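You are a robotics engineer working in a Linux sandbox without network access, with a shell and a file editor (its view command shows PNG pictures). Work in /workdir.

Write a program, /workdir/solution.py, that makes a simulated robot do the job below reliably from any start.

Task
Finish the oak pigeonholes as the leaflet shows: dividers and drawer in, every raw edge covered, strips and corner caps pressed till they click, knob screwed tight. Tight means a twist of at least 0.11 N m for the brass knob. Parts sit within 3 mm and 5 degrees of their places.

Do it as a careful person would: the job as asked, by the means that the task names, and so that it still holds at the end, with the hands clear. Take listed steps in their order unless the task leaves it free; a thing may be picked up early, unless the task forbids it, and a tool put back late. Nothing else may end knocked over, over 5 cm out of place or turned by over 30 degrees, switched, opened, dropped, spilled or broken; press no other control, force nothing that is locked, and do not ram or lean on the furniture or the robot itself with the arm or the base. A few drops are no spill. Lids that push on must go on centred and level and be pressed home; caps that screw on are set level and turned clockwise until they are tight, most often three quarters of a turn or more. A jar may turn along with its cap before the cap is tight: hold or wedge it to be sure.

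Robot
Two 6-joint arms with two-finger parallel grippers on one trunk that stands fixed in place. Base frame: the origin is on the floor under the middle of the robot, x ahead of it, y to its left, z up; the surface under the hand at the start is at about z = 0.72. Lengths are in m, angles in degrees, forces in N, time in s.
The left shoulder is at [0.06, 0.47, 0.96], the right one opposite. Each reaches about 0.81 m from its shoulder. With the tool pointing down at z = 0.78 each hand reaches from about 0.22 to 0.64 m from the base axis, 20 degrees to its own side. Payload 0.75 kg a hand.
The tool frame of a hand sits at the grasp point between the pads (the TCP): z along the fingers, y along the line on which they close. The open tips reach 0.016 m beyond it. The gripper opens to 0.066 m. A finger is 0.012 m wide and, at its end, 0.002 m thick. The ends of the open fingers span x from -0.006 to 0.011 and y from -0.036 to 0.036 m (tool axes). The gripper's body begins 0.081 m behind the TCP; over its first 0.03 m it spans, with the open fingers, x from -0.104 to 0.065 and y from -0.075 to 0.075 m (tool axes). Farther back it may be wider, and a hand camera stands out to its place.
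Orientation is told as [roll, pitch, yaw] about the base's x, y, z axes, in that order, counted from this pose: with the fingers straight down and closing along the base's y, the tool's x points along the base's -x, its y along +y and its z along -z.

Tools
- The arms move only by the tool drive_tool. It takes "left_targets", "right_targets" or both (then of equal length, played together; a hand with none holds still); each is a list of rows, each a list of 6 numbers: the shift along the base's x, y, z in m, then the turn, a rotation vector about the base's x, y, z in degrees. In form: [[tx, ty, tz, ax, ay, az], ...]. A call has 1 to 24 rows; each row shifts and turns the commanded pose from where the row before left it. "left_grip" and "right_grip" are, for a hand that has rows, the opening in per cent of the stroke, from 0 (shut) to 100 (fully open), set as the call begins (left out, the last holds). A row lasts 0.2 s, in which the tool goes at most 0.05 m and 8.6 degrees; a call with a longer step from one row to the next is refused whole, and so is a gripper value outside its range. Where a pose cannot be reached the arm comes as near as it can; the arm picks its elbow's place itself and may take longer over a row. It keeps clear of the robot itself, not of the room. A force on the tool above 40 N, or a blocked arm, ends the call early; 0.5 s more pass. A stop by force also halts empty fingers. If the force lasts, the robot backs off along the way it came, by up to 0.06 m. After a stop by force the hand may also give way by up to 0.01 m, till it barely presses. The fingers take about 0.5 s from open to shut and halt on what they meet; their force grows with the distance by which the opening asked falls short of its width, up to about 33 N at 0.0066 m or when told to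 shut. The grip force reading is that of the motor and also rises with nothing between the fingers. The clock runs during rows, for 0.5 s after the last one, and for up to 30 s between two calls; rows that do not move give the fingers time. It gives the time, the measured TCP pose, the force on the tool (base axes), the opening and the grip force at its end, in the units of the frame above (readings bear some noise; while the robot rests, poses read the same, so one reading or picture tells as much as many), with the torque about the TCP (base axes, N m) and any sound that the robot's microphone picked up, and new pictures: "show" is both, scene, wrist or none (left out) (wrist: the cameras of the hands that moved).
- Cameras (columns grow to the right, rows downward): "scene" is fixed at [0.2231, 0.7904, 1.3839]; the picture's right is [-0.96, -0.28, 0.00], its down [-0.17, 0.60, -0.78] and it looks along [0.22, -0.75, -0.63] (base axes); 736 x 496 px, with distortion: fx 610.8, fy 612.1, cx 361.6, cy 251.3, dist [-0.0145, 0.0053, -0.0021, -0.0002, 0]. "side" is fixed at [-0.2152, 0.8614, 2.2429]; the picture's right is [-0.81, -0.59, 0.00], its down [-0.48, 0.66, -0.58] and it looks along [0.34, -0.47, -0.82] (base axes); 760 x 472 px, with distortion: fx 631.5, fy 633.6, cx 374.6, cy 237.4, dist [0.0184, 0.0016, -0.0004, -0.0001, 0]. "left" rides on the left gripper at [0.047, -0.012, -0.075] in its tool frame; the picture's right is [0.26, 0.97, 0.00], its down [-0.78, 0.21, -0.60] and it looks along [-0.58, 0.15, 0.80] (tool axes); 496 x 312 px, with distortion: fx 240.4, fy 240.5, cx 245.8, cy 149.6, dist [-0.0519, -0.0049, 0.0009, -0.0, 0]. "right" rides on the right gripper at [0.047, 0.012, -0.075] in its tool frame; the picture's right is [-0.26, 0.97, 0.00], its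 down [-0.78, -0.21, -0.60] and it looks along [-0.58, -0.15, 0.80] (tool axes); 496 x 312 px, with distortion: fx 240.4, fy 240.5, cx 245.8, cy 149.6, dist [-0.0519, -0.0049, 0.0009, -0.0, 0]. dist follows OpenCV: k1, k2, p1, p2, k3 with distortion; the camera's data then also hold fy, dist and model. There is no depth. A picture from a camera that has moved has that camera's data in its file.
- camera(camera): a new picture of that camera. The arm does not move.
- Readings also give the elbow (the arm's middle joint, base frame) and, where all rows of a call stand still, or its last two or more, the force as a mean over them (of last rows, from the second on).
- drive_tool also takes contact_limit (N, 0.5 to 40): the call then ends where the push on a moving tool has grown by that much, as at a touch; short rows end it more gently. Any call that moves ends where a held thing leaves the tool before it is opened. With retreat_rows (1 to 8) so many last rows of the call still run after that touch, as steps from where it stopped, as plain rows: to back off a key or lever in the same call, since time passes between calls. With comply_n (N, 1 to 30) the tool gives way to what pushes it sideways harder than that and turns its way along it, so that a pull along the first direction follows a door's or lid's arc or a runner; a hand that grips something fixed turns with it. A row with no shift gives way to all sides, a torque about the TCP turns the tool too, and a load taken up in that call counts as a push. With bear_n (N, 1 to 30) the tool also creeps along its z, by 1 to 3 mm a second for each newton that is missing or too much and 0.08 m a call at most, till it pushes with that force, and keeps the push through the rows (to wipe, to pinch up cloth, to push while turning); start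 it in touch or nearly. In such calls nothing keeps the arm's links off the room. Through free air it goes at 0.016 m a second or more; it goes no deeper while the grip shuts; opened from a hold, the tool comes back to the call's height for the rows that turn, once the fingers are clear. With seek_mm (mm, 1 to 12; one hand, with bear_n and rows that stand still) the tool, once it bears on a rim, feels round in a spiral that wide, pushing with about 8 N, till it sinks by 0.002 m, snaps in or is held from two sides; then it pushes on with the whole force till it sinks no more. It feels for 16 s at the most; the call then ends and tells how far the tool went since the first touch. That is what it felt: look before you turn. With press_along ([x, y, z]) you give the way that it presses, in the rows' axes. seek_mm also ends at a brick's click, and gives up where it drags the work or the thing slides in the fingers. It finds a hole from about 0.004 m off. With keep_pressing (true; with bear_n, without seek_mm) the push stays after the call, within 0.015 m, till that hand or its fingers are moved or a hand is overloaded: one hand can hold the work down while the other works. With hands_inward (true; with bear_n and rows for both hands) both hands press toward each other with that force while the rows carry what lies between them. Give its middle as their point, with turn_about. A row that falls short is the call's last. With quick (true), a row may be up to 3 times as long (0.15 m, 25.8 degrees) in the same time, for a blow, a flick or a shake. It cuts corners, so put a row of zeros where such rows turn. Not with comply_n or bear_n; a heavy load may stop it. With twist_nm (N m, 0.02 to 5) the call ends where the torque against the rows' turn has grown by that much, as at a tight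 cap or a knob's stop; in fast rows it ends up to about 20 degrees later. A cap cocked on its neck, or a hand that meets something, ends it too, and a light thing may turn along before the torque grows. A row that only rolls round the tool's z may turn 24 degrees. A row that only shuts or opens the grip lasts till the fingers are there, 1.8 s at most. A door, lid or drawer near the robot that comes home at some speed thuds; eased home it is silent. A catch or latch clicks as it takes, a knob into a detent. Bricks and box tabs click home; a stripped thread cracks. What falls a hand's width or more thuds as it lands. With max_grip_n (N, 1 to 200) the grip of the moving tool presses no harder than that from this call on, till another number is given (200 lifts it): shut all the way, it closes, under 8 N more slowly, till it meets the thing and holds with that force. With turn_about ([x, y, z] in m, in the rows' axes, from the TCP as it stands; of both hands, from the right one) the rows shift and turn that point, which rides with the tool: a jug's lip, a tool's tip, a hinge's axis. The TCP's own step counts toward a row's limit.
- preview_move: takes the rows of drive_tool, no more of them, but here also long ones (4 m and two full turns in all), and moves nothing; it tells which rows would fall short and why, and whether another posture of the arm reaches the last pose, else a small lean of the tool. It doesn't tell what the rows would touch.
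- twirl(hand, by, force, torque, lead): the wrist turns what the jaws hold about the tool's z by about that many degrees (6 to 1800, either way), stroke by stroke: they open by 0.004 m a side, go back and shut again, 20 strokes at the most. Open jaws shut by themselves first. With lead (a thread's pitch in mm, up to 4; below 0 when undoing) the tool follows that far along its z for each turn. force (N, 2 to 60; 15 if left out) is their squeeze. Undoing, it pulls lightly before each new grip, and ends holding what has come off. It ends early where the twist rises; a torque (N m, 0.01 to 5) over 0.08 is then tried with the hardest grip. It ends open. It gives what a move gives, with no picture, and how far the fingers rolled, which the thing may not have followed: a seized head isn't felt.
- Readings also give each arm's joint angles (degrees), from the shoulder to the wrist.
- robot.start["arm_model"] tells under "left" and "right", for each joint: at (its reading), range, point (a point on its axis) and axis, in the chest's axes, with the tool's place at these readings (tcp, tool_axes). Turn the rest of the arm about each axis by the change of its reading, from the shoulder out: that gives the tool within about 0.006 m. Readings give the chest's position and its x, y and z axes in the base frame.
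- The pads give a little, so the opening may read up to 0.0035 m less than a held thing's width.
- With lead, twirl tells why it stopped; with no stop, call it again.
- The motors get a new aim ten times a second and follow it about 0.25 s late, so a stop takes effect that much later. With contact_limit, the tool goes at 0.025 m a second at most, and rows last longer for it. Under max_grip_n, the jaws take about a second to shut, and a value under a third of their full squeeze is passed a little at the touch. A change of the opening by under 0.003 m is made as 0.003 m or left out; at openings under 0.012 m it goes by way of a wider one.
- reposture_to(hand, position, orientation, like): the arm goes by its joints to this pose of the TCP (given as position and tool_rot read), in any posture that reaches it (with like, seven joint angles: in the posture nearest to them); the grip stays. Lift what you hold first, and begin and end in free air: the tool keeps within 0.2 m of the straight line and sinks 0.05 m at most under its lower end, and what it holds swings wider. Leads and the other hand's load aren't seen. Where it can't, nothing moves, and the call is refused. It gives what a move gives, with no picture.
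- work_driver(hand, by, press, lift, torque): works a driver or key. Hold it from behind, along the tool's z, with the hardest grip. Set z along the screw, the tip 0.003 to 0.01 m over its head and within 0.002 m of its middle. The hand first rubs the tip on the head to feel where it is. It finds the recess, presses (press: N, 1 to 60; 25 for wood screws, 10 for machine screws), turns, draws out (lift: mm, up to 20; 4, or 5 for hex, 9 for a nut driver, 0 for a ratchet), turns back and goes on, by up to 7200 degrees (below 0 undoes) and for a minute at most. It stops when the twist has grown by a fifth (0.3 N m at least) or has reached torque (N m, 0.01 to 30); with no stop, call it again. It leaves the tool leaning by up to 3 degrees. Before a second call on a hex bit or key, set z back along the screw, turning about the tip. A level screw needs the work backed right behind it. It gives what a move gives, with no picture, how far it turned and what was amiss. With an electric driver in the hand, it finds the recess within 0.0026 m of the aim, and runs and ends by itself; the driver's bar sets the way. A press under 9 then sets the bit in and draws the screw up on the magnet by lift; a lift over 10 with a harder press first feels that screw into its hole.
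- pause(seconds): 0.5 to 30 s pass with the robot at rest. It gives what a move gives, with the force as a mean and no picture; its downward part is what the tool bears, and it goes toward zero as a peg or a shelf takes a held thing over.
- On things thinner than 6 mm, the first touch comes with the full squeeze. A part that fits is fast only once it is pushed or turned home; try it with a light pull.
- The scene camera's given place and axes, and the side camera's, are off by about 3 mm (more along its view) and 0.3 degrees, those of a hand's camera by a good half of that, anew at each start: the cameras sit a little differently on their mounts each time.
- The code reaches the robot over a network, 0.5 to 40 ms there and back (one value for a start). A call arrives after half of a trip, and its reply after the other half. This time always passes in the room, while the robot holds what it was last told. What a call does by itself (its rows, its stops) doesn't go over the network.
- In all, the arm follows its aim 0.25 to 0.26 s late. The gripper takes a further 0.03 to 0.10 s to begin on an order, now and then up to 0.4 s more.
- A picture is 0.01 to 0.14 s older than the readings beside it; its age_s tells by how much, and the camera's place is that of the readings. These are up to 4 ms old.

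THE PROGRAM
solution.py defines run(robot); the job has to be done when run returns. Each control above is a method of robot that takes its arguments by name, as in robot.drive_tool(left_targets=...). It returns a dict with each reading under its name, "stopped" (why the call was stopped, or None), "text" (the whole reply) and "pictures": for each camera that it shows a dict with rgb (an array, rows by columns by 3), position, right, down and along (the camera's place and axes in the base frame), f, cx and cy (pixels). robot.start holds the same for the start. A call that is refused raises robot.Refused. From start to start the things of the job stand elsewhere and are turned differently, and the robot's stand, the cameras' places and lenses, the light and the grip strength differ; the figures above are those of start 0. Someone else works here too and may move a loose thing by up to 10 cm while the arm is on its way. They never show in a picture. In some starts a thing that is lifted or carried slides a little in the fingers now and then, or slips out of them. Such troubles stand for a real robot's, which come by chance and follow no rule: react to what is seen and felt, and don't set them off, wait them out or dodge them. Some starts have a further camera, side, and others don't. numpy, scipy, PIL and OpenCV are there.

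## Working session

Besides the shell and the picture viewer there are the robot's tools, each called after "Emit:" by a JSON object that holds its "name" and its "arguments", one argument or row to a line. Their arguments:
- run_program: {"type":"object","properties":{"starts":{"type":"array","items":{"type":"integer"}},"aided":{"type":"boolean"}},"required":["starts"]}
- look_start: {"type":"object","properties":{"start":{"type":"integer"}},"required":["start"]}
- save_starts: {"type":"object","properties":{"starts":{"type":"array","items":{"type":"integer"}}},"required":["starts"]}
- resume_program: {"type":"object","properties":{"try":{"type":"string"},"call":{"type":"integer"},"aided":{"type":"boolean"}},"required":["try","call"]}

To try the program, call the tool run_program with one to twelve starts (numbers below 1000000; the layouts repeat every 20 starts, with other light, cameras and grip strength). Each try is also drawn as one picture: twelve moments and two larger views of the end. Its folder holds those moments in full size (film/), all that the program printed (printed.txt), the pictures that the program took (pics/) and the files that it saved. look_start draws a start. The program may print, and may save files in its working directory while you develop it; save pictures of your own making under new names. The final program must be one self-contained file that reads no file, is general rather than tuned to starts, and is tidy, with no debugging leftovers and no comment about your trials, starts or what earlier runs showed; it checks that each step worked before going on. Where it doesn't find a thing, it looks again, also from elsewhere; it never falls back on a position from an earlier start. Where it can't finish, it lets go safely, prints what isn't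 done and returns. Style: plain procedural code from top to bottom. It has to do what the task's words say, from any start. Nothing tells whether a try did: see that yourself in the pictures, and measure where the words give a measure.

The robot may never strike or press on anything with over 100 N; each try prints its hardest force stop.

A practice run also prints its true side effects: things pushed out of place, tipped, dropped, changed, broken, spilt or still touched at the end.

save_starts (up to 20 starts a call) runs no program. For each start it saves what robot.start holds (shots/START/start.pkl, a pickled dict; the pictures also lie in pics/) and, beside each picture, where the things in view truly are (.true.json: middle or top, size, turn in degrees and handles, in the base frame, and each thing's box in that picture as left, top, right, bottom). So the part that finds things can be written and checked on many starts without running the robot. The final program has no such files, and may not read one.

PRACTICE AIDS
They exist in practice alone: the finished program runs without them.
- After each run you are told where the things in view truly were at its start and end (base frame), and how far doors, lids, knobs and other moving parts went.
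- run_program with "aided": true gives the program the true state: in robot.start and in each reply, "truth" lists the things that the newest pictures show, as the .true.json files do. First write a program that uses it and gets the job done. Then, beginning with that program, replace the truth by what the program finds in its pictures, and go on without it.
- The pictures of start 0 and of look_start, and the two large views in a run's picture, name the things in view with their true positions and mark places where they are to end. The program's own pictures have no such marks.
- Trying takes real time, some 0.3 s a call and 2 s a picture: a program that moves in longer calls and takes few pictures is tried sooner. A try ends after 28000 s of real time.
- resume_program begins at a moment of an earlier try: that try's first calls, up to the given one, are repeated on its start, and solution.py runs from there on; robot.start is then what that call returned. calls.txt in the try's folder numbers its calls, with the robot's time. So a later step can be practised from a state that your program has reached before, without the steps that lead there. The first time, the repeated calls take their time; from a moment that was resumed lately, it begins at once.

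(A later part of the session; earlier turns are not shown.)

```bash
cd /workdir; cat src/g_plan.py
```

```text
# ---------------------------------------------------------------- planning how a part is carried

WRIST = np.array([0.0, 0.0, -200.0])
EASY_REACH, FULL_REACH = 555.0, 590.0
JOINT_MARGINS = (15, 7, 15, 15, 15, 15)
PALM = np.array([(x, s * y, z) for x, y, z in ((-20, 75, -81), (20, 75, -81), (-104, 25, -81), (62, 28, -68))
                 for s in (-1, 1)], float)
STAND = pose(-152, 0, 84, 90)
OPEN_TO_TAKE, OPEN_TO_LEAVE = 14.0, 9.0
NARROWER = [(OPEN_TO_TAKE, 1), (9, 1), (6, 0.8), (5, 0.2)]


def lies_fallen(cell, name):
    return name in cell["loose"] and cell["parts"][name]["kind"] in SMALL


def raised(T, height):
    return pose(z=height) @ T


def to_shoulder(arm, T):
    """The way from the wrist to the shoulder when the tool has this pose."""
    return apply(arm["base"], arm["geometry"]["points"][1]) - apply(T, WRIST)


def posture_for(arm, T):
    """The arm's usual joint readings for a pose, and by how much they miss it."""
    joints, miss = joints_for(arm, T, np.array([40.0, 20.0, 80.0, 0.0, 70.0, 40.0]))
    joints[5] = (joints[5] + 180) % 360 - 180
    return joints, miss


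def reaches(arm, T):
    if np.linalg.norm(to_shoulder(arm, T)) > FULL_REACH:
        return False
    (joints, miss), (low, high) = posture_for(arm, T), arm["geometry"]["range"].T
    return miss < 0.1 and joints[4] > 15 and np.all(np.minimum(joints - low, high - joints) > JOINT_MARGINS)


@lru_cache(maxsize=500)
def hand_points(width):
    """Points all through the hand at this opening, and the room that each is to be given."""
    hulls = [(hull + (0, min(width, 66) / 2, 0)) * (1, side, 1) for hull in FINGER_HULLS for side in (-1, 1)] + [PALM]
    points = np.concatenate([np.linspace(a, b, 20) for hull in hulls for i, a in enumerate(hull) for b in hull[:i]])
    return points, np.clip(0.5 + 0.15 * (TIP[2] - points[:, 2]), 0.5, 4.0)


def keeps_off(bodies, T, points, margin):
    """Whether points of the frame T all keep their margin from all bodies."""
    for shape, place in bodies.values():
        local = apply(inv(place) @ T, points)
        least, most = local.min(0) - 4, local.max(0) + 4
        for lo, hi in shape["solids"]:
            if np.all(lo < most) and np.all(hi > least) and np.any(np.linalg.norm(local - np.clip(local, lo, hi), axis=1) < margin):
                return False
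    return True


def hand_is_clear(bodies, T, width, care=1.0):
    """Whether the hand keeps off all bodies at this pose and opening."""
    points, margin = hand_points(round(width, 1))
    return keeps_off(bodies, T, points, care * margin)


def room_to_take(cell, part, plan, start):
    """Whether the hand reaches the part and has room about it; notes in the plan how wide it is to open."""
    arm, T = cell["arms"][plan["hand"]], start @ inv(plan["grasp"])
    bodies = {**cell["bodies"], part["name"]: (part["shape"], start)}
    if not reaches(arm, T):
        return False
    for spare, care in NARROWER if lies_fallen(cell, part["name"]) else NARROWER[:1]:
        if hand_is_clear(bodies, T, plan["width"] + spare, care):
            plan["opening"] = plan["width"] + spare
            return reaches(arm, raised(T, 50))
    return False


def entry_pose(part, plan, x, y, z, dip=0.0, roll=0.0, skew=0.0):
    """The part's pose with the leading corner of its foot this far from the corner of the hole's mouth.

    x and y count toward that corner; dip and roll are shares of the part's full tilt; skew is a turn in degrees.
    """
    (sx, sy), (length, width, depth) = plan["lead"], part["foot"]
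    corner = pose(yaw=plan["yaw"]) @ pose(sx * length / 2, sy * width / 2, -depth)
    pitch = dip * np.degrees(part["dip"] / part["size"][0])
    tilt = pose(sx * x, sy * y, z, 0, sx * pitch, -sy * roll * part["roll"])
    return raised(plan["seat"], part["travel"]) @ pose(yaw=skew) @ corner @ tilt @ inv(corner)


def room_to_seat(cell, part, plan):
    """Whether the arm reaches all poses in which the part is put in, and the hand keeps clear in them."""
    arm, to_tool, others = cell["arms"][plan["hand"]], inv(plan["grasp"]), without(cell["bodies"], part["name"])
    tilted = entry_pose(part, plan, 0, 0, part["entry"][0][2], 1, 1) @ to_tool
    leave = entry_pose(part, plan, 0, 0, -part["loose"]) @ to_tool
    return (all(reaches(arm, T) for T in (leave, raised(leave, part["loose"] + 10), raised(tilted, 25)))
            and hand_is_clear(others, leave, plan["width"] + OPEN_TO_LEAVE)
            and (part["kind"] not in CLICKING or hand_is_clear(others, raised(tilted, 1.5), plan["width"])))


def strain(arm, T):
    """How awkward a pose is for the arm: far out, or with the hand turned from the arm's own direction."""
    way = to_shoulder(arm, T)
    return (max(np.linalg.norm(way) - EASY_REACH, 0) / 20) ** 2 + np.arctan2(way @ T[:3, 1], way @ T[:3, 0]) ** 2 / 5


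def carrying_plans(cell, part, start, goal, hands):
    """Ways for one hand to take a part from a pose (None: from the other hand) to a goal, the easiest first."""
    length, plans = part["size"][0], []
    bulk = length * part["size"][1] * part["foot"][2]
    alongs = np.multiply(part["alongs"], length)
    leans = range(0, 60 if part["kind"] in ("cap", "knob") and part["name"] in cell["loose"] else 45, 5)
    for depth, yaw, lean, along in product(part["depths"], part["yaws"], leans, alongs):
        to_tool = pose(yaw=yaw) @ tool_at((along, 0, 6 * np.sin(np.radians(lean)) - depth), 0, lean)
        effort = (lean / 30) ** 2 + (along / length / 0.18) ** 2 + (bulk * along / 1.5e6) ** 2
        effort += (part["depths"][0] - depth) / 12
        for hand, turn in product(hands, part["turns"]):
            arm, seat = cell["arms"][hand], goal @ pose(yaw=turn)
            tools = [T @ to_tool for T in (start, raised(seat, part["travel"])) if T is not None]
            if all(np.linalg.norm(to_shoulder(arm, T)) < FULL_REACH for T in tools):
                lead = np.where(to_shoulder(arm, tools[-1]) @ (seat @ pose(yaw=yaw))[:3, :2] > 0, 1, -1)
                lead[0] *= -1 if part["kind"] == "strip" else 1
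                plans.append({"cost": effort + sum(strain(arm, T) for T in tools), "hand": hand, "grasp": inv(to_tool),
                              "width": part["size"][1], "depth": depth, "yaw": yaw, "seat": seat, "lead": lead,
                              "place": goal, "final": goal is part["home"]})
                plans[-1]["dev"] = (hand, depth, yaw, lean, round(along), turn)  # DEV
    return (plan for plan in sorted(plans, key=lambda plan: plan["cost"])
            if (start is None or room_to_take(cell, part, plan, start)) and room_to_seat(cell, part, plan))


def best_plan(cell, part, start, goal):
    return next(carrying_plans(cell, part, start, goal, list(cell["arms"])), None)


def odd_grips(part, up):
    """Tool poses in the part's frame that pinch it from about above, with the width there and the effort they take."""
    strip, points = part["kind"] == "strip", part["shape"]["points"] - HEAD[:3, 3]
    for angle, depth in product(range(0, 360, 90 if part["kind"] == "cap" else 15), (5.5, 3.8, 2, 0, -2.6, -4)):
        across = (pose(roll=angle) if strip else pose(yaw=angle))[:3, 1]
        tilt, askew = abs(across @ up), strip and angle % 90 > 0
        if tilt > (0.15 if askew else 0.8):
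            continue
        down = np.cross(across, np.cross(across, up)) / np.sqrt(1 - tilt ** 2)
        spans = [points[points @ down < level] @ across for level in (depth - 2, depth + 0.3)]
        if not len(spans[0]) or depth < 1 and not strip:
            continue
        tapering = np.ptp(spans[1]) > np.ptp(spans[0]) + 0.2
        square = HEAD @ pose(*depth * down + (spans[1].min() + spans[1].max()) / 2 * across)
        square[:3, :3] = np.c_[np.cross(across, down), across, down]
        for lean, along in product((0, 15, -15, 30, -30, 42, -42), off_middles(part)):
            effort = (tilt / 0.6) ** 2 + (lean / 30) ** 2 + (5.5 - depth) / 5 + 1.5 * askew + 3 * tapering + abs(along) / 50
            yield pose(along) @ square @ pose(pitch=lean) @ pose(*-TIP), np.ptp(spans[1]), effort, (angle, lean, round(along), depth)


def off_middles(part):
    """Where along its length a fallen part may be held, so that its middle is left to the other hand."""
    length = part["size"][0]
    alongs = {round(min(0.25 * length, 36)), round(length / 2 - 19)} if part["kind"] == "strip" else {0}
    return sorted(alongs | {-along for along in alongs})


def lifting_plans(cell, part, start):
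    """Ways to pick up a fallen part that lies at this pose, roughly the easiest first."""
    plans = [{"cost": effort + strain(arm, start @ to_tool), "hand": hand, "grasp": inv(to_tool), "width": width, "depth": 14, "dev": (hand, *dev)}
             for to_tool, width, effort, dev in odd_grips(part, start[2, :3]) for hand, arm in cell["arms"].items()]
    for plan in sorted(plans, key=lambda plan: plan["cost"]):
        if plan["cost"] < 13 and room_to_take(cell, part, plan, start):
            yield {**plan, "cost": plan["cost"] + (OPEN_TO_TAKE + plan["width"] - plan["opening"]) / 4}


def hands_fit_together(giving, taking):
    """Whether two hands can hold the same part, each with its own fingers shut or open."""
    for spare in (0, OPEN_TO_TAKE), (OPEN_TO_TAKE, 0):
        (one, _), (other, margin) = hand_points(giving["width"] + spare[0]), hand_points(taking["width"] + spare[1])
        apart = cKDTree(one).query(apply(giving["grasp"] @ inv(taking["grasp"]), other), distance_upper_bound=10)[0]
        if np.any(apart < 2.5 + margin):
            return False
    return True


def resting_places(cell, part):
    """Where one hand can leave a part for the other: free-standing, or loose in a like part's empty place."""
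    if part["kind"] == "divider":
        return [STAND]
    return [other["home"] for name, other in cell["parts"].items()
            if name not in cell["fitted"] and other is not part and other["size"] == part["size"]]


def plan_carry(cell, part):
    """The next leg of a part's way home, or None."""
    start = cell["bodies"][part["name"]][1]
    plans = [best_plan(cell, part, start, part["home"])]
    if not plans[0] or plans[0]["cost"] > 3.5:
        for place in resting_places(cell, part):
            first, second = best_plan(cell, part, start, place), best_plan(cell, part, place, part["home"])
            if first and second:
                plans.append({**first, "cost": first["cost"] + second["cost"] + 3})
    return min((plan for plan in plans if plan), key=lambda plan: plan["cost"], default=None)


def plan_hand_over(cell, part):
    """Pairs of plans by which one hand lifts a fallen part and the other takes it the right way up, the easiest first."""
    goals = [place for place in resting_places(cell, part) if best_plan(cell, part, place, part["home"])]
    takings = [plan for goal, hand in product([part["home"]] + goals, cell["arms"])
               for plan in islice(carrying_plans(cell, part, None, goal, [hand]), 30)]
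    liftings = lifting_plans(cell, part, cell["bodies"][part["name"]][1])
    pairs = [pair for pair in product(liftings, takings) if pair[0]["hand"] != pair[1]["hand"]]
    pairs.sort(key=lambda pair: pair[0]["cost"] + pair[1]["cost"] + 3 * (not pair[1]["final"]))
    return (pair for pair in pairs if hands_fit_together(*pair))


def drag_touches(cell, part, shift):
    """Hands and tool poses with which a shut fingertip can stay on a fallen part's top all along a shift."""
    T, others = cell["bodies"][part["name"]][1], without(cell["bodies"], part["name"])
    points, touches = part["shape"]["points"], []
    for along in {0, *off_middles(part)}:
        ring = apply(T, points[np.abs(points[:, 0] - along) < (1 if part["kind"] == "strip" else 99)])
        top = ring[ring[:, 2] > ring[:, 2].max() - 1.5]
        spot = np.r_[(top.min(0) + top.max(0))[:2] / 2, top[:, 2].max()]
        for (hand, arm), yaw, lean in product(cell["arms"].items(), range(0, 360, 30), (8, 25, 42)):
            tool = pose(*spot, yaw, -lean) @ DOWN @ pose(*-TIP_EDGE)
            trailing = -along * (T[:3, 0] @ shift) / np.linalg.norm(shift) / part["size"][0]
            touches.append((strain(arm, tool) + (lean / 30) ** 2 + trailing + abs(along) / 100, hand, tool))
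    for _, hand, tool in sorted(touches, key=lambda touch: touch[0])[:150]:
        stages = [pose(*share * shift + (0, 0, 1.5)) @ tool for share in np.linspace(0, 1, 4)] + [raised(tool, 50)]
        if all(hand_is_clear(others, stage, 0) and reaches(cell["arms"][hand], stage) for stage in stages):
            yield hand, tool


def plan_drag(cell, part):
    """A hand, its pose and the shift by which it draws a fallen part to where the fingers get round it, or None."""
    T, shape = cell["bodies"][part["name"]][1], part["shape"]
    core = apply(T, shape["points"] - 1.6 * shape["faces"].sum(1))[::3]
    heading = np.degrees(np.arctan2(T[1, 0], T[0, 0]))
    # A strip on its edge would roll if it were drawn sideways.
    turns = (0, 180) if part["kind"] == "strip" and abs(T[2, 2]) < 0.9 else (0, 180, 90, 270)
    for distance, turn in product((35, 55, 85), turns):
        shift = distance * pose(yaw=heading + turn)[:3, 0]
        swept = (core + np.linspace(0, 1, 12)[:, None, None] * shift).reshape(-1, 3)
        if T[0, 3] + shift[0] < -140 or not keeps_off(without(cell["bodies"], part["name"]), pose(), swept, 0.01):
            continue
        touch = next(drag_touches(cell, part, shift), None)
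        liftings = islice(lifting_plans(cell, part, pose(*shift) @ T), 6)
        if touch and any(plan["cost"] < 7 and plan["opening"] > plan["width"] + 8 for plan in liftings):
            return {"hand": touch[0], "tool": touch[1], "shift": shift, "dev": (shift.round(), to_step(inv(DOWN) @ touch[1]).round())}
    return None
```

```bash
cd /workdir; cat src/a_head.py src/b_paint.py src/b_shapes.py
```

```text
"""Assembles the oak pigeonholes with two arms, guided by the hand cameras.

Lengths are in mm and poses are 4 x 4 matrices.  The kit frame lies on the
packing board under the middle of the carcass: x toward the carcass's TOP,
z up.  Each picture is matched against a drawing of the kit, which tells where
the camera and the part in the fingers really are.
"""
from functools import lru_cache
from itertools import islice, product

import cv2
import numpy as np
from scipy import ndimage, optimize
from scipy.spatial import cKDTree
from scipy.spatial.transform import Rotation


class Trouble(Exception):
    """A step did not work."""


class Slipped(Trouble):
    """The part has left the fingers."""


# ---------------------------------------------------------------- poses

def pose(x=0.0, y=0.0, z=0.0, yaw=0.0, pitch=0.0, roll=0.0):
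    T = np.eye(4)
    T[:3, :3] = Rotation.from_euler("ZYX", [yaw, pitch, roll], degrees=True).as_matrix()
    T[:3, 3] = x, y, z
    return T


def inv(T):
    out = np.eye(4)
    out[:3, :3] = T[:3, :3].T
    out[:3, 3] = -T[:3, :3].T @ T[:3, 3]
    return out


def apply(T, points):
    return np.asarray(points, float) @ T[:3, :3].T + T[:3, 3]


def from_step(v):
    """The pose of a shift (mm) and a rotation vector (degrees)."""
    T = np.eye(4)
    T[:3, :3] = Rotation.from_rotvec(np.radians(v[3:6])).as_matrix()
    T[:3, 3] = v[:3]
    return T


def to_step(T):
    return np.r_[T[:3, 3], np.degrees(Rotation.from_matrix(T[:3, :3]).as_rotvec())]


def step_map(T):
    """Turns a small step in the frame T into the same step in T's parent frame."""
    R = T[:3, :3]
    A = np.zeros((6, 6))
    A[:3, :3] = A[3:, 3:] = R
    A[:3, 3:] = np.radians(np.cross(T[:3, 3], R.T).T)
    return A


def spread(*sigmas):
    return np.diag(np.square(np.array(sigmas, float)))


# ---------------------------------------------------------------- paints and shapes

(NOTHING, ROBOT, TABLE, BOARD, BOARD_SIDE, BRACKET, REST, OAK, RAW, RAW_SIDE, SLOT, HOLE, WHITE, LABEL,
 STRIP, STRIP_SIDE, BRASS, BRASS_SIDE, FRONT, GREY, INSIDE) = range(21)
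COLOURS = np.array([(133, 114, 90), (30, 28, 26), (124, 89, 59), (131, 98, 66), (101, 70, 43), (117, 83, 54),
                    (46, 30, 16), (68, 44, 26), (181, 139, 93), (112, 80, 50), (90, 62, 36), (38, 22, 10),
                    (184, 160, 137), (209, 171, 102), (105, 67, 42), (54, 32, 15), (139, 92, 24), (103, 60, 10),
                    (127, 88, 58), (135, 112, 93), (74, 62, 50)], float)
COLOUR_AXES = np.array([(0.33, 0.34, 0.33), (2.0, -2.0, 0.0), (0.5, 0.5, -1.0)])
BRASSES, VENEERS = (BRASS, BRASS_SIDE), (STRIP, STRIP_SIDE)
MIN_CONTRAST, MIN_HUE_CONTRAST = 0.3, 0.2
EDGE_WORTH = 0.5


def block(a, b, paints, cuts=(), radius=0.0):
    """A box between two corners, with the paints of its x, y and z faces and the boxes cut out of it."""
    cuts = [(np.minimum(p, q), np.maximum(p, q), np.array(inner)) for p, q, inner in cuts]
    return np.minimum(a, b), np.maximum(a, b), np.array(paints), cuts, radius


def drum(top, radius, height, paints, rounded=0.0):
    """An upright cylinder under the middle of its top, with the paints of its wall and its top."""
    return np.array(top, float), radius, height, paints, rounded


def box_lines(corners, radius):
    for axis in range(3):
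        u, v = (axis + 1) % 3, (axis + 2) % 3
        length = corners[1, axis] - corners[0, axis]
        if not 2 * radius + 1 < length < 2000:
            continue
        count = int(length / 1.5) + 1
        for i, j in ((0, 0), (0, 1), (1, 0), (1, 1)):
            points = np.zeros((count, 3))
            points[:, u], points[:, v] = corners[i, u], corners[j, v]
            points[:, axis] = corners[0, axis] + radius + (np.arange(count) + 0.5) / count * (length - 2 * radius)
            faces = [np.eye(3)[u] * (2 * i - 1), np.eye(3)[v] * (2 * j - 1)]
            yield (points, np.tile(np.eye(3)[axis] * length / count, (count, 1)), np.tile(faces, (count, 1, 1)),
                   np.full(count, radius))


def drum_lines(top, radius, height, _, rounded):
    angle = np.arange(48) * np.pi / 24
    out, up = np.c_[np.cos(angle), np.sin(angle), 0 * angle], np.tile([0.0, 0.0, 1.0], (48, 1))
    for drop, way in {0: 1, height: -1}.items():
        yield (top + radius * out - drop * up, np.cross(up, out) * radius * np.pi / 24, np.stack([out, way * up], 1),
               np.full(48, rounded))
    for drop in np.arange(rounded + 0.75, height - rounded, 1.5):
        yield top + radius * out - drop * up, up, np.stack([out, out], 1), np.zeros(48)


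def make_shape(blocks, drums=(), solids=None):
    """A rigid shape of blocks and drums, with points along all its edges and the boxes that a hand must avoid."""
    if solids is None:
        solids = [one[:2] for one in blocks] + [(top - (r, r, h), top + (r, r, 0)) for top, r, h, _, _ in drums if h]
    boxes = {}
    for lo, hi, _, cuts, radius in blocks:
        boxes[tuple(lo), tuple(hi)] = radius
        boxes.update({(tuple(p), tuple(q)): 0.0 for p, q, _ in cuts})
    lines = [line for corners, radius in boxes.items() for line in box_lines(np.array(corners, float), radius)]
    lines += [line for one in drums for line in drum_lines(*one)]
    points, steps, faces, radii = (np.concatenate(column) for column in zip(*lines))
    return {"blocks": blocks, "drums": drums, "points": points, "steps": steps, "faces": faces, "radii": radii,
            "lottery": np.arange(len(points)) * 0.618034 % 1, "solids": [np.sort(box, 0) for box in solids]}


# ---------------------------------------------------------------- the drawing of the kit

TABLE_TOP = 720.0
RIM = 90.0
STRIP_HEAD = 8.0
SIDES = [(s, t) for s in (-1, 1) for t in (-1, 1)]


def carcass_shape():
    groove, slot, cuts = [RAW_SIDE, RAW_SIDE, WHITE], [SLOT] * 3, []
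    for s, t in SIDES:
        cuts.append(((s * 94, t * 47.5 - 8.5, 6), (s * 97, t * 47.5 + 8.5, RIM), groove))
        cuts.append(((t * 32 - 6.5, s * 134.45, 6), (t * 32 + 6.5, s * 137.45, RIM), groove))
    for s in (-1, 1):
        cuts.append(((s * 102 - 2.5, -122.5, RIM - 9), (s * 102 + 2.5, 122.5, RIM), slot))
        cuts.append(((-82, s * 142.45 - 2.5, RIM - 9), (82, s * 142.45 + 2.5, RIM), slot))
    hollow = ((-94, -134.45, 6), (94, 134.45, RIM), [OAK, OAK, WHITE])
    walls = [((s * x, s * y, 0), (s * 110, s * 150.45, RIM)) for s in (-1, 1) for x, y in ((94, -150), (-110, 134.45))]
    return make_shape([block((-110, -150.45, 0), (110, 150.45, RIM), [OAK, OAK, RAW], cuts + [hollow] + cuts[:8]),
                       block((25, -25, 6), (75, 25, 6.1), [LABEL] * 3)],
                      [drum((s * 102, t * 142.45, RIM), 3.4, 0, [HOLE] * 2) for s, t in SIDES], walls)


def divider_shape(length, thickness, slot, grooved):
    y = thickness / 2
    cuts = [((t * 32 - 6.5, s * y, -84), (t * 32 + 6.5, s * (y - 3), 0), [RAW_SIDE] * 3) for s, t in SIDES if grooved]
    cuts.append(((-slot / 2, -2.5, -9), (slot / 2, 2.5, 0), [SLOT] * 3))
    return make_shape([block((-length / 2, -y, -84), (length / 2, y, 0), [RAW_SIDE, OAK, RAW], cuts)])


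def strip_shape(length, width):
    paints = [STRIP_SIDE, STRIP_SIDE, STRIP]
    return make_shape([block((-length / 2, -width / 2, -STRIP_HEAD), (length / 2, width / 2, 0), paints, radius=1.0),
                       block((12 - length / 2, -2, -14), (length / 2 - 12, 2, -STRIP_HEAD), paints)])


def cap_shape():
    return make_shape([block((-8, -8, -10), (8, 8, 0), [BRASS_SIDE, BRASS_SIDE, BRASS], radius=1.7)],
                      [drum((0, 0, -10), 3, 8, [BRASS_SIDE] * 2)])


def drawer_shape():
    hollow = ((-34.5, -23, -88), (34.5, 27, -16), [INSIDE] * 3)
    return make_shape([block((-38.5, -27, -12), (38.5, 27, 0), [OAK, OAK, FRONT], radius=0.5),
                       block((-38.4, -26.9, -92), (38.4, 26.9, -12), [GREY] * 3, [hollow])],
                      [drum((0, 0, 0), 3.2, 0, [HOLE] * 2)])


def knob_shape():
    return make_shape([], [drum((0, 0, 0), 12, 10.5, [BRASS_SIDE, BRASS], 1.0),
                           drum((0, 0, -10.5), 5, 9, [BRASS_SIDE] * 2), drum((0, 0, -19.5), 8, 2, [BRASS_SIDE] * 2),
                           drum((0, 0, -21.5), 2.7, 9, [GREY] * 2)])


def board_shape(parts):
    blocks = [block((-175, -430, -18), (175, 430, 0), [BOARD_SIDE, BOARD_SIDE, BOARD]),
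              block((-180, -3000, -40), (3000, 3000, -18), [TABLE] * 3)]
    for s, t in SIDES:
        corner = (s * 122.8, t * 163.2, 0)
        blocks.append(block(corner, (s * 81.4, t * 151.9, 12), [RAW_SIDE, RAW_SIDE, BRACKET]))
        blocks.append(block(corner, (s * 111.5, t * 121.8, 12), [RAW_SIDE, RAW_SIDE, BRACKET]))
    for part in parts:
        if part["kind"] == "strip":
            middle, half = part["nest"][:3, 3] * (1, 1, 0), part["foot"][0] / 2
            slot = (middle + (-half - 1, -2.6, 0.5), middle + (half + 1, 2.6, 8), [REST] * 3)
            blocks.append(block(middle - (half + 5, 5.1, 0), middle + (half + 5, 5.1, 8), [REST, REST, BOARD], [slot]))
    holes = [drum(part["nest"][:3, 3] * (1, 1, 0), 3.4, 0, [HOLE] * 2) for part in parts
             if part["kind"] in ("cap", "knob")]
    return make_shape(blocks, holes)


def kit_parts():
    """The parts in the leaflet's order.

    A part's origin is the middle of its top and its length lies along x.  Its
    foot (length, width, depth under the top) is what goes into the carcass,
    its nest is where it is packed and its home is where it belongs.
    """
    parts = {}

    def add(name, kind, size, foot, shape, nest, home):
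        parts[name] = {"name": name, "kind": kind, "size": size, "foot": foot, "shape": shape, "nest": nest,
                       "home": home, **HANDLING[kind]}

    upright, short = divider_shape(192.8, 16, 164, True), divider_shape(83.7, 12, 55, False)
    for name, y, home in (("left upright", 390, 47.5), ("right upright", 340, -47.5)):
        add(name, "divider", (192.8, 16), (192.8, 16, 84), upright, pose(50, y, 72), pose(0, home, RIM))
    for name, nest, home in (("middle divider", (105, 290), (-32, 0)), ("right divider", (105, 240), (32, -94.95)),
                             ("left divider", (-5, 290), (32, 94.95))):
        add(name, "divider", (83.7, 12), (83.7, 12, 84), short, pose(*nest, 72), pose(*home, RIM, 90))
    corners = {"far right": (1, -1), "near right": (-1, -1), "far left": (1, 1), "near left": (-1, 1)}
    for i, (corner, (s, t)) in enumerate(corners.items()):
        add(corner + " cap", "cap", (16, 16), (0, 6, 18), cap_shape(), pose(-115, 390 - 42 * i, 10),
            pose(s * 102, t * 142.45, RIM + 10))
    top = RIM + STRIP_HEAD
    for i, (wall, s) in enumerate({"far": 1, "near": -1}.items()):
        add(wall + " strip", "strip", (268, 16), (244, 4, 14), strip_shape(268, 16), pose(-5, -244 + 39 * i, 16),
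            pose(s * 102, 0, top, 90))
    for wall, nest, y in (("right wall", -400, -142.45), ("left wall", -283, 142.45), ("left upright", -322, 47.5),
                          ("right upright", -361, -47.5)):
        add(wall + " strip", "strip", (187, 16), (163, 4, 14), strip_shape(187, 16), pose(-55, nest, 16), pose(0, y, top))
    for i, divider in enumerate(["right divider", "left divider", "middle divider"]):
        add(divider + " strip", "strip", (78, 12), (54, 4, 14), strip_shape(78, 12), pose(110, -283 - 39 * i, 16),
            parts[divider]["home"] @ pose(z=STRIP_HEAD))
    add("drawer", "drawer", (77, 54), (76.8, 53.8, 92), drawer_shape(), pose(-10, 225, 92), pose(-66, 0, top, -90))
    add("knob", "knob", (24, 24), (0, 5.5, 30.5), knob_shape(), pose(-115, 215, 21.5), pose(-66, 0, top + 21.5))
    return parts


def kit_bodies(parts):
    """The shapes of the kit as it is packed, with their poses."""
    bodies = {"board": (board_shape(parts.values()), pose()), "carcass": (carcass_shape(), pose())}
    bodies.update({name: (part["shape"], part["nest"]) for name, part in parts.items()})
    return bodies


# How each kind of part is handled.
#   depths, alongs, yaws: how far below its top, where along its length and which ways round it may be gripped
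#   turns: which ways round it may sit
#   travel, loose: how deep its foot goes in, and how far of that it is simply lowered
#   entered: from what depths on it counts as having found its hole, and as being in it
#   dip, roll: how it is tilted as it enters (mm from end to end, degrees)
#   short: how far from the end and from the side of the hole its leading corner comes down
#   entry: that corner's way in; each stage is x, y (None: still short), z, the shares of dip and roll, and the push
MIDDLING = np.linspace(-0.24, 0.24, 9)
PANEL_ENTRY = [(None, None, -2.5, 1, 1, (0, 0, 0)), (1.2, None, -2.5, 1, 1, (0.4, 0, 0)),
               (1.2, None, -3, 0, 1, (0.4, 0, -0.5)), (0.8, 0.8, -3.5, 0, 1, (0, 0.6, -0.5)),
               (0, 0.2, -5, 0, 0, (0, 0, -1.3))]
STRIP_ENTRY = [(None, None, -2, 1, 1, (0, 0, -2)), (None, 1, -3.8, 1, 1, (0, 1, -3)),
               (None, 0.5, -5.6, 1, 0, (0, 0.6, -3)), (None, -1.2, -5.6, 1, 0, (0, -0.8, -3)),
               (2, 0.3, -5.6, 0.8, 0, (1.4, 0, -3)), (1.5, 0, -5.4, 0, 0, (1.2, 0, -3))]
CAP_ENTRY = [(None, None, -1.5, 1, 1, (0, 0, -1)), (None, 0.8, -2.5, 0, 1, (0, 0.6, -1.5)),
             (0, 0.2, -5, 0, 0, (0, 0, -1.3))]
KNOB_ENTRY = [(None, None, -1.2, 1, 1, (0, 0, -1)), (None, 0.8, -2.2, 0, 1, (0, 0.6, -1.5)),
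              (0, 0.2, -2.5, 0, 0, (0, 0, -1.3))]
HANDLING = {
    "divider": {"depths": (36, 29, 22), "alongs": MIDDLING, "yaws": (0, 180), "turns": (0, 180), "travel": 84,
                "loose": 84, "entered": (3.5, 6.6), "dip": 7, "roll": 20, "short": (2.5, 3), "entry": PANEL_ENTRY},
    "cap": {"depths": (7.7,), "alongs": (0,), "yaws": (0, 90, 180, 270), "turns": (0, 90, 180, 270), "travel": 8,
            "loose": 7, "entered": (2, 4.2), "dip": 0, "roll": 20, "short": (0, 1.4), "entry": CAP_ENTRY},
    "strip": {"depths": (6.4,), "alongs": (0, 0.04, -0.04, 0.08, -0.08), "yaws": (0, 180), "turns": (0, 180), "travel": 6,
              "loose": 5.4, "dip": 9, "roll": 20, "short": (7, 2.2), "entry": STRIP_ENTRY},
    "drawer": {"depths": (28,), "alongs": (0,), "yaws": (0, 180), "turns": (0,), "travel": 92,
               "loose": 62, "entered": (3.5, 6.6), "dip": 7, "roll": 6, "short": (3, 3), "entry": PANEL_ENTRY},
    "knob": {"depths": (9,), "alongs": (0,), "yaws": range(0, 360, 45), "turns": range(0, 360, 45), "travel": 9,
             "loose": 3, "entered": (-0.3, 0.3), "dip": 0, "roll": 18, "short": (0, 1), "entry": KNOB_ENTRY},
}
CLICKING, SMALL = ("cap", "strip"), ("cap", "strip", "knob")
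```

```bash
cd /workdir; cat src/c_xfallen.py src/d_kin.py src/f_move.py
```

```text
# ---------------------------------------------------------------- finding a part that has fallen

HUE_AXES = np.array([(0.33, 0.34, 0.33), (1.0, -1.6, 0.6), (0.0, 1.0, -1.0)]).T
HUES = np.log(COLOURS + 6) @ HUE_AXES
HUE_SPREAD = (0.35, 0.035, 0.16)
LOOKS = {"veneer": (HUES[STRIP] - (0.2, 0, -0.03), (0.45, 0.04, 0.18)),
         "brass": (HUES[BRASS], (0.7, 0.16, 0.35))}
SHADING, SINKING, FLOATING, WEIGHT = 0.3, 0.1, 0.02, 0.015
HEAD = pose(z=-5)


def add_clues(view, camera, bodies, part):
    """Adds to a view how much more each pixel looks like the part than like the drawing (-1 to 1)."""
    look = "veneer" if part["kind"] == "strip" else "brass"
    rows, columns = np.mgrid[0.5:view["size"][1]:2, 0.5:view["size"][0]:2]
    maps = cast(bodies, camera, rays_of(view, np.c_[columns.ravel(), rows.ravel()]))
    depth, drawn = (cv2.resize(one.reshape(rows.shape).astype(np.float32), view["size"], interpolation=cv2.INTER_NEAREST)
                    for one in maps[:2])
    drawn, free = drawn.astype(int), view["robot"] == 0
    hue = np.log(cv2.GaussianBlur(view["rgb"], (0, 0), 0.8) + 6) @ HUE_AXES
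    plain = free & np.isin(drawn, (BOARD, RAW))
    hue -= np.median((hue - HUES[drawn])[plain], 0)
    usual = HUES.copy()
    for paint in np.flatnonzero(np.bincount(drawn[free]) > 2500):
        usual[paint] = np.median(hue[free & (drawn == paint)], 0)
    alien = np.sum(((hue - usual[drawn]) / HUE_SPREAD) ** 2, 2)
    unlike = np.sum(((hue - LOOKS[look][0]) / LOOKS[look][1]) ** 2, 2)
    same = np.isin(drawn, (*VENEERS, FRONT) if look == "veneer" else BRASSES) | (drawn == NOTHING)
    odds = np.tanh((np.where(same, np.minimum(unlike, 8), np.minimum(alien, 11) - 1) - unlike) / 6)
    light = np.clip((hue[..., 0] - LOOKS[look][0][0]) / 0.3, -1, 1) * (unlike < 8)
    return {**view, "camera": camera, "depth": depth, "odds": (odds * free).astype(np.float32), "light": light * free}


def odds_at(views, points):
    """The summed odds of the views that can see each point."""
    total = 0
    for view in views:
        local = apply(inv(view["camera"]), points.reshape(-1, 3))
        pixels = project(view, local)
        seen = in_frame(view, pixels, 1) & (local[:, 2] > 15) & (local[:, 2] < sample(view["depth"], pixels) + 2)
        total = total + seen * sample(view["odds"], pixels)
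    return total.reshape(points.shape[:-1])


def rough_pose(views, part, centre, reach):
    """The pose of the middle of a fallen part's head, with x along a strip, and the mean odds there."""
    grid = np.moveaxis(np.mgrid[-reach:reach:4, -reach:reach:4, -14:130:4], 0, -1) + (*centre[:2], 0)
    odds = ndimage.uniform_filter(odds_at(views, grid), 3 if part["kind"] != "strip" else 1).ravel()
    grid, length = grid.reshape(-1, 3), part["size"][0]
    if part["kind"] != "strip":
        return pose(*grid[odds.argmax()]), odds.max()
    ends = np.random.default_rng(0).choice(grid[np.argsort(-odds)[:int(3 * length)]], (2, 2000))
    ways = ends[1] - ends[0] + (0.1, 0, 0)
    ways /= np.linalg.norm(ways, axis=1, keepdims=True)
    lines = ends[0][:, None] + ways[:, None] * np.arange(-length, length, 4)[:, None]
    odds = ndimage.uniform_filter1d(odds_at(views, lines), int(length / 4), axis=1, mode="constant")
    best, middle = np.unravel_index(odds.argmax(), odds.shape)
    x, y, z = ways[best]
    return pose(*lines[best, middle], np.degrees(np.arctan2(y, x)), -np.degrees(np.arcsin(z))), odds.max()


def patches(views, part, T, count):
    """Some rays of each view that pass near a part's rough pose, with their clues."""
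    half = np.array([part["size"][0] / 2 + 16, 20, 20])
    found = []
    for view in views:
        pixels = np.random.default_rng(0).permutation(np.argwhere(view["robot"] == 0))
        rays = rays_of(view, pixels[:, ::-1].astype(float))
        local = inv(T) @ view["camera"]
        near, far = slabs(local[:3, 3], 1 / (rays @ local[:3, :3].T + 1e-9), -half, half)
        hit = np.flatnonzero((near.max(1) < far.min(1)) & (near.max(1) > 0))
        rows, columns = pixels[hit[:count]].T
        found.append({"camera": view["camera"], "rays": rays[hit[:count]], "weight": max(len(hit) / count, 1),
                      **{key: view[key][rows, columns] for key in ("depth", "odds", "light")}})
    return found


def cover(clues, part, T):
    """The evidence in the pixels that the part would cover at this pose, and their number."""
    merit, area = 0.0, 1.0
    for clue in clues:
        depth, paint, _ = cast({"part": (part["shape"], T)}, clue["camera"], clue["rays"])
        seen = depth < clue["depth"] + 1
        # Faces that look up are the brighter ones.
        lit = np.select([paint[seen] == STRIP, paint[seen] == STRIP_SIDE], 2 * np.abs(T[2, 2:0:-1]) - 1)
        merit += clue["weight"] * np.sum(clue["odds"][seen] + SHADING * lit * clue["light"][seen])
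        area += clue["weight"] * np.sum(seen)
    return merit, area


def solid_map(bodies, part, T):
    """How deep each point about a part's rough pose lies in a body (below 0: off it), mm by mm, and the grid's frame."""
    half = np.array([part["size"][0] // 2 + 24, 32, 32])
    frame, deepest = T @ pose(*-half), np.zeros((2 * half).astype(int))
    points = apply(frame, np.argwhere(deepest == 0))

    def inside(points, lo, hi):
        return np.minimum(points - lo, hi - points).min(1)

    for shape, place in bodies.values():
        local = apply(inv(place), points)
        least, most = local.min(0), local.max(0)
        for lo, hi, _, cuts, _ in shape["blocks"]:
            if np.all(lo < most) and np.all(hi > least):
                within = np.flatnonzero(inside(local, lo, hi) > 0)
                holes = [np.hypot(*(local[within] - top)[:, :2].T) - r for top, r, h, _, _ in shape["drums"] if not h]
                depths = [inside(local[within], lo, hi)] + [-inside(local[within], p, q) for p, q, _ in cuts] + holes
                deepest.flat[within] = np.maximum(deepest.flat[within], np.min(depths, 0))
    return deepest - np.maximum(ndimage.distance_transform_edt(deepest == 0) - 1, 0), frame


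def best_cover(clues, solids, part, T, area, stride, tries):
    """The pose near T at which the part covers most evidence and rests low without sinking into anything."""
    turn = np.degrees(2 / part["size"][0])
    scale = stride * np.array([1, 1, 1, 7, turn, turn])
    shape = part["shape"]
    points = (shape["points"] - 0.3 * shape["radii"][:, None] * shape["faces"].sum(1))[shape["lottery"] < 300 / len(shape["points"])]

    def moved(step):
        return T @ HEAD @ from_step(step * scale) @ inv(HEAD)

    def loss(step):
        at = moved(step)
        sunk = ndimage.map_coordinates(solids[0], apply(inv(solids[1]) @ at, points).T, order=1, mode="nearest").max()
        unrest = SINKING * max(sunk - 0.3, 0) + FLOATING * max(-sunk - 0.3, 0) + WEIGHT * (at @ HEAD)[2, 3]
        return unrest - cover(clues, part, at)[0] / area

    best = optimize.minimize(loss, np.zeros(6), method="Nelder-Mead",
                             options={"initial_simplex": np.eye(7, 6) - 0.15, "maxfev": tries, "adaptive": True})
    return best.fun, moved(best.x)


def fallen_pose(views, bodies, part, rough):
    """The pose of a fallen part, however it lies."""
    if part["kind"] == "strip":
        lies = [pose(roll=roll) for roll in range(0, 360, 45)]
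    else:
        lies = [pose(yaw=yaw, pitch=pitch) for pitch in (0, 55, 90, 180) for yaw in range(0, 360 if pitch % 180 else 90, 30)]
    fits = [(0, rough @ lie @ inv(HEAD)) for lie in lies]
    solids = solid_map(bodies, part, rough)
    for keep, rays, stride, tries in ((len(fits), 1000, 3.0, 110), (7, 2500, 2.0, 160), (3, 5000, 1.0, 200)):
        clues = patches(views, part, fits[0][1] @ HEAD, rays)
        area = cover(clues, part, fits[0][1])[1]
        fits = sorted((best_cover(clues, solids, part, T, area, stride, tries) for _, T in fits[:keep]), key=lambda fit: fit[0])
        NOTE("fits", *[f"{m:.3f}:{np.degrees(np.arctan2(T[2, 1] if part['kind'] == 'strip' else np.hypot(T[2, 0], T[2, 1]), T[2, 2])):.0f}" for m, T in fits[:8]])
    return fits[0][1]


def evidence(views, part, T):
    """The mean odds over the part's outline at this pose, or None if it is out of sight."""
    merit, area = cover(patches(views, part, T @ HEAD, 4000), part, T)
    return merit / area if area > 100 else None

# ---------------------------------------------------------------- the arms' joints

JOINTS = [0, 1, 3, 4, 5, 6]
SOFTNESS = np.array([1.0, 0.28, 0.27, 1.8, 1.05, 5.3])
SAG = np.array([0.0, 0.15, 0.12, 0.35, 0.35, 0.35])
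FRICTION = np.array([0.28, 0.0, 0.38, 0.11, 0.12, 0.25])
LOAD_FRICTION = np.array([0.0, 0.62, 0.0, 0.0, 0.0, 0.0])
DOWN = np.diag([-1.0, 1.0, -1.0, 1.0])


def arm_geometry(start, hand):
    model = start["arm_model"][hand]
    chest = np.array(start["chest position"])
    tool = np.eye(4)
    tool[:3, :3] = Rotation.from_matrix(np.array(model["tool_axes"]).T).as_matrix()
    tool[:3, 3] = (model["tcp"] + chest) * 1000
    axes = np.array(model["axis"])[JOINTS]
    return {"at": np.array(model["at"])[JOINTS], "range": np.array(model["range"])[JOINTS], "tool": tool,
            "points": (np.array(model["point"])[JOINTS] + chest) * 1000,
            "axes": axes / np.linalg.norm(axes, axis=1, keepdims=True)}


def forward(geometry, joints):
    """The tool's pose, its motion (mm, degrees; base axes) per degree of each joint, and the joints' places."""
    turns = Rotation.from_rotvec(geometry["axes"] * np.radians(joints - geometry["at"])[:, None]).as_matrix()
    T, axes, points = np.eye(4), [], []
    for turn, axis, point in zip(turns, geometry["axes"], geometry["points"]):
        axes.append(T[:3, :3] @ axis)
        points.append(apply(T, point))
        link = np.eye(4)
        link[:3, :3], link[:3, 3] = turn, point - turn @ point
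        T = T @ link
    T, axes, points = T @ geometry["tool"], np.array(axes), np.array(points)
    return T, np.r_[np.radians(np.cross(axes, T[:3, 3] - points)).T, axes.T], points


def gap(target, T):
    """The shift and turn, in the parent's axes, from the pose T to the target."""
    turn = Rotation.from_matrix(target[:3, :3] @ T[:3, :3].T).as_rotvec()
    return np.r_[target[:3, 3] - T[:3, 3], np.degrees(turn)]


def inverse(geometry, target, joints):
    """Joint angles for a pose, and by how much they miss it."""
    joints = np.array(joints, float)
    for _ in range(60):
        T, J, _ = forward(geometry, joints)
        miss = gap(target, T)
        if np.abs(miss).max() < 1e-3:
            break
        step = np.linalg.solve(J.T @ J + 1e-4 * np.eye(6), J.T @ miss)
        joints += step / max(1.0, np.abs(step).max() / 12)
        joints[2] = max(joints[2], 14.0)
    return joints, np.abs(miss).max()


def read_tool(reply, hand):
    return pose(*np.array(reply[hand + "_position"]) * 1000, *reply[hand + "_tool_rot"][::-1]) @ DOWN


def droop(geometry, joints):
    """By how many degrees the arm's own weight holds each joint behind its aim."""
    T, J, points = forward(geometry, joints)
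    torque = np.zeros(6)
    for carriers, mass, centre in ((2, 0.8, (points[1] + points[2]) / 2), (4, 0.7, (points[2] + points[4]) / 2),
                                   (6, 1.0, apply(T, (-20, 10, -120)))):
        lever = np.cross(centre - points[:carriers], (0, 0, 9.81e-3 * mass))
        torque[:carriers] += np.sum(lever * J[3:, :carriers].T, 1)
    return SAG * torque


def aim_for(geometry, joints, slack, load=0.0):
    """The command under which the joints come to these angles, moving in the directions of the slack."""
    sag = droop(geometry, joints)
    return forward(geometry, joints + sag + (FRICTION + LOAD_FRICTION * np.abs(sag)) * slack + load)[0]


# ---------------------------------------------------------------- moving

JOINT_STRIDE = 13.0


def shifted(T, step):
    """The pose after a shift and a turn about its own origin, both in the parent's axes."""
    out = from_step(np.asarray(step, float))
    out[:3, :3] = out[:3, :3] @ T[:3, :3]
    out[:3, 3] += T[:3, 3]
    return out


def between(start, end, stride, turn):
    """Poses along the straight way, at most a stride (mm) and a turn (degrees) apart."""
    way = gap(end, start)
    count = max(1, int(np.ceil(max(np.linalg.norm(way[:3]) / stride, np.linalg.norm(way[3:]) / turn))))
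    return [shifted(start, way * (i + 1) / count) for i in range(count)]


def send(cell, arm, aims, **options):
    """Commands these poses (base frame) row by row; gives the reply."""
    rows, last = [], arm["aim"]
    for aim in aims:
        for T in between(last, aim, 49, 8.5):
            rows.append((gap(T, last) * (1e-3, 1e-3, 1e-3, 1, 1, 1)).tolist())
            last = T
    if "grip" in options:
        options[arm["hand"] + "_grip"] = float(np.clip(options.pop("grip") / 0.66, 0, 100))
    for first in range(0, len(rows), 24):
        reply = cell["robot"].drive_tool(**{arm["hand"] + "_targets": rows[first:first + 24]}, **options)
        take_readings(cell, reply)
        if reply["stopped"]:
            break
    arm["aim"] = last
    if reply["stopped"] or "out of reach" in reply["text"]:
        arm["slack"] = np.zeros(6)
        rest_aim(arm, 1.0)
    if reply["stopped"] and "left the tool" in reply["stopped"] and arm["held"]:
        raise Slipped(f"the {arm['held']} slipped out of the {arm['hand']} hand")
    if reply["stopped"] and "twist_nm" not in options:
        raise Trouble(f"the {arm['hand']} hand was stopped: {reply['stopped']}")
    return reply


def rest_aim(arm, trust):
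    """Draws the remembered aim toward the one that explains where the free arm has come to rest."""
    arm["aim"] = shifted(arm["aim"], trust * gap(aim_for(arm["geometry"], arm["joints"], arm["slack"]), arm["aim"]))


def joint_path(arm, targets, stride, turn, start=None):
    """Joint readings along straight lines through the targets, and the number of each one's target."""
    T = tool_pose(arm) if start is None else start
    path, legs = [joints_for(arm, T, arm["joints"])[0]], [0]
    low, high = arm["geometry"]["range"].T
    for leg, target in enumerate(targets):
        steps = between(T, target, stride, turn)
        for i, T in enumerate(steps):
            joints, miss = joints_for(arm, T, path[-1])
            straight = joints[2] < 22 or joints[4] < 11
            if miss > 0.1 or straight or np.any(joints < low + 2) or np.any(joints > high - 2):
                raise Trouble(f"the {arm['hand']} arm can't reach {np.round(target[:3, 3])}")
            count = int(np.abs(joints - path[-1]).max() / JOINT_STRIDE) + 2
            path.extend(np.linspace(path[-1], joints, count)[1:])
            legs.extend(np.linspace(legs[-1], leg + (i + 1) / len(steps), count)[1:])
    return path, legs


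def follow(cell, arm, path, forces, point, **options):
    """Leads the joints along a path in spite of droop and friction, while a point of the tool pushes with forces."""
    aims, last = [], path[0]
    for joints, force in zip(path[1:], forces[1:]):
        T, J, _ = forward(arm["geometry"], joints)
        force = force @ arm["base"][:3, :3]
        load = SOFTNESS * (np.degrees(force @ J[:3]) + np.cross(T[:3, :3] @ point, force) @ J[3:]) / 1000
        turning = np.abs(joints + load - last) > 0.06
        arm["slack"] = np.where(turning, np.sign(joints + load - last), arm["slack"])
        last = np.where(turning, joints + load, last)
        aims.append(aim_for(arm["geometry"], joints, arm["slack"], load))
    return send(cell, arm, aims + aims[-1:], **options)


def move(cell, arm, *targets, stride=35.0, turn=7.0, **options):
    """Takes the tool through free air by these true poses of the kit's frame."""
    path, _ = joint_path(arm, targets, stride, turn)
    reply = follow(cell, arm, path, np.zeros((len(path), 3)), TIP, **options)
    rest_aim(arm, 0.6)
    arm["target"], arm["force"] = None, np.zeros(3)
    NOTE("move", arm["hand"], gap(tool_pose(arm), targets[-1]))
    return reply


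def bear(cell, arm, *steps, point=TIP, stride=2.5, turn=1.0, **options):
    """Works in touch with things: each step is a pose to go toward and a force (N) to push with there."""
    targets, forces = zip(*steps)
    path, legs = joint_path(arm, targets, stride, turn, arm["target"])
    forces = np.array([arm["force"], *forces], float)
    forces = np.array([np.interp(legs, np.arange(len(forces)), column) for column in forces.T]).T
    arm["target"], arm["force"] = targets[-1], forces[-1]
    return follow(cell, arm, path, forces, point, **options)


def set_grip(cell, arm, width, **options):
    return send(cell, arm, [arm["aim"]], grip=width, **options)


def picture_from(cell, arm):
    reply = send(cell, arm, [arm["aim"]], show="wrist")
    return hand_view(arm, reply["pictures"][arm["hand"]])


def tool_at(point, yaw, lean=0.0):
    """The tool's pose with its fingertips at this point; a positive lean points them along the yaw's direction."""
    return pose(*point, yaw, -lean) @ DOWN @ pose(*-TIP)
```

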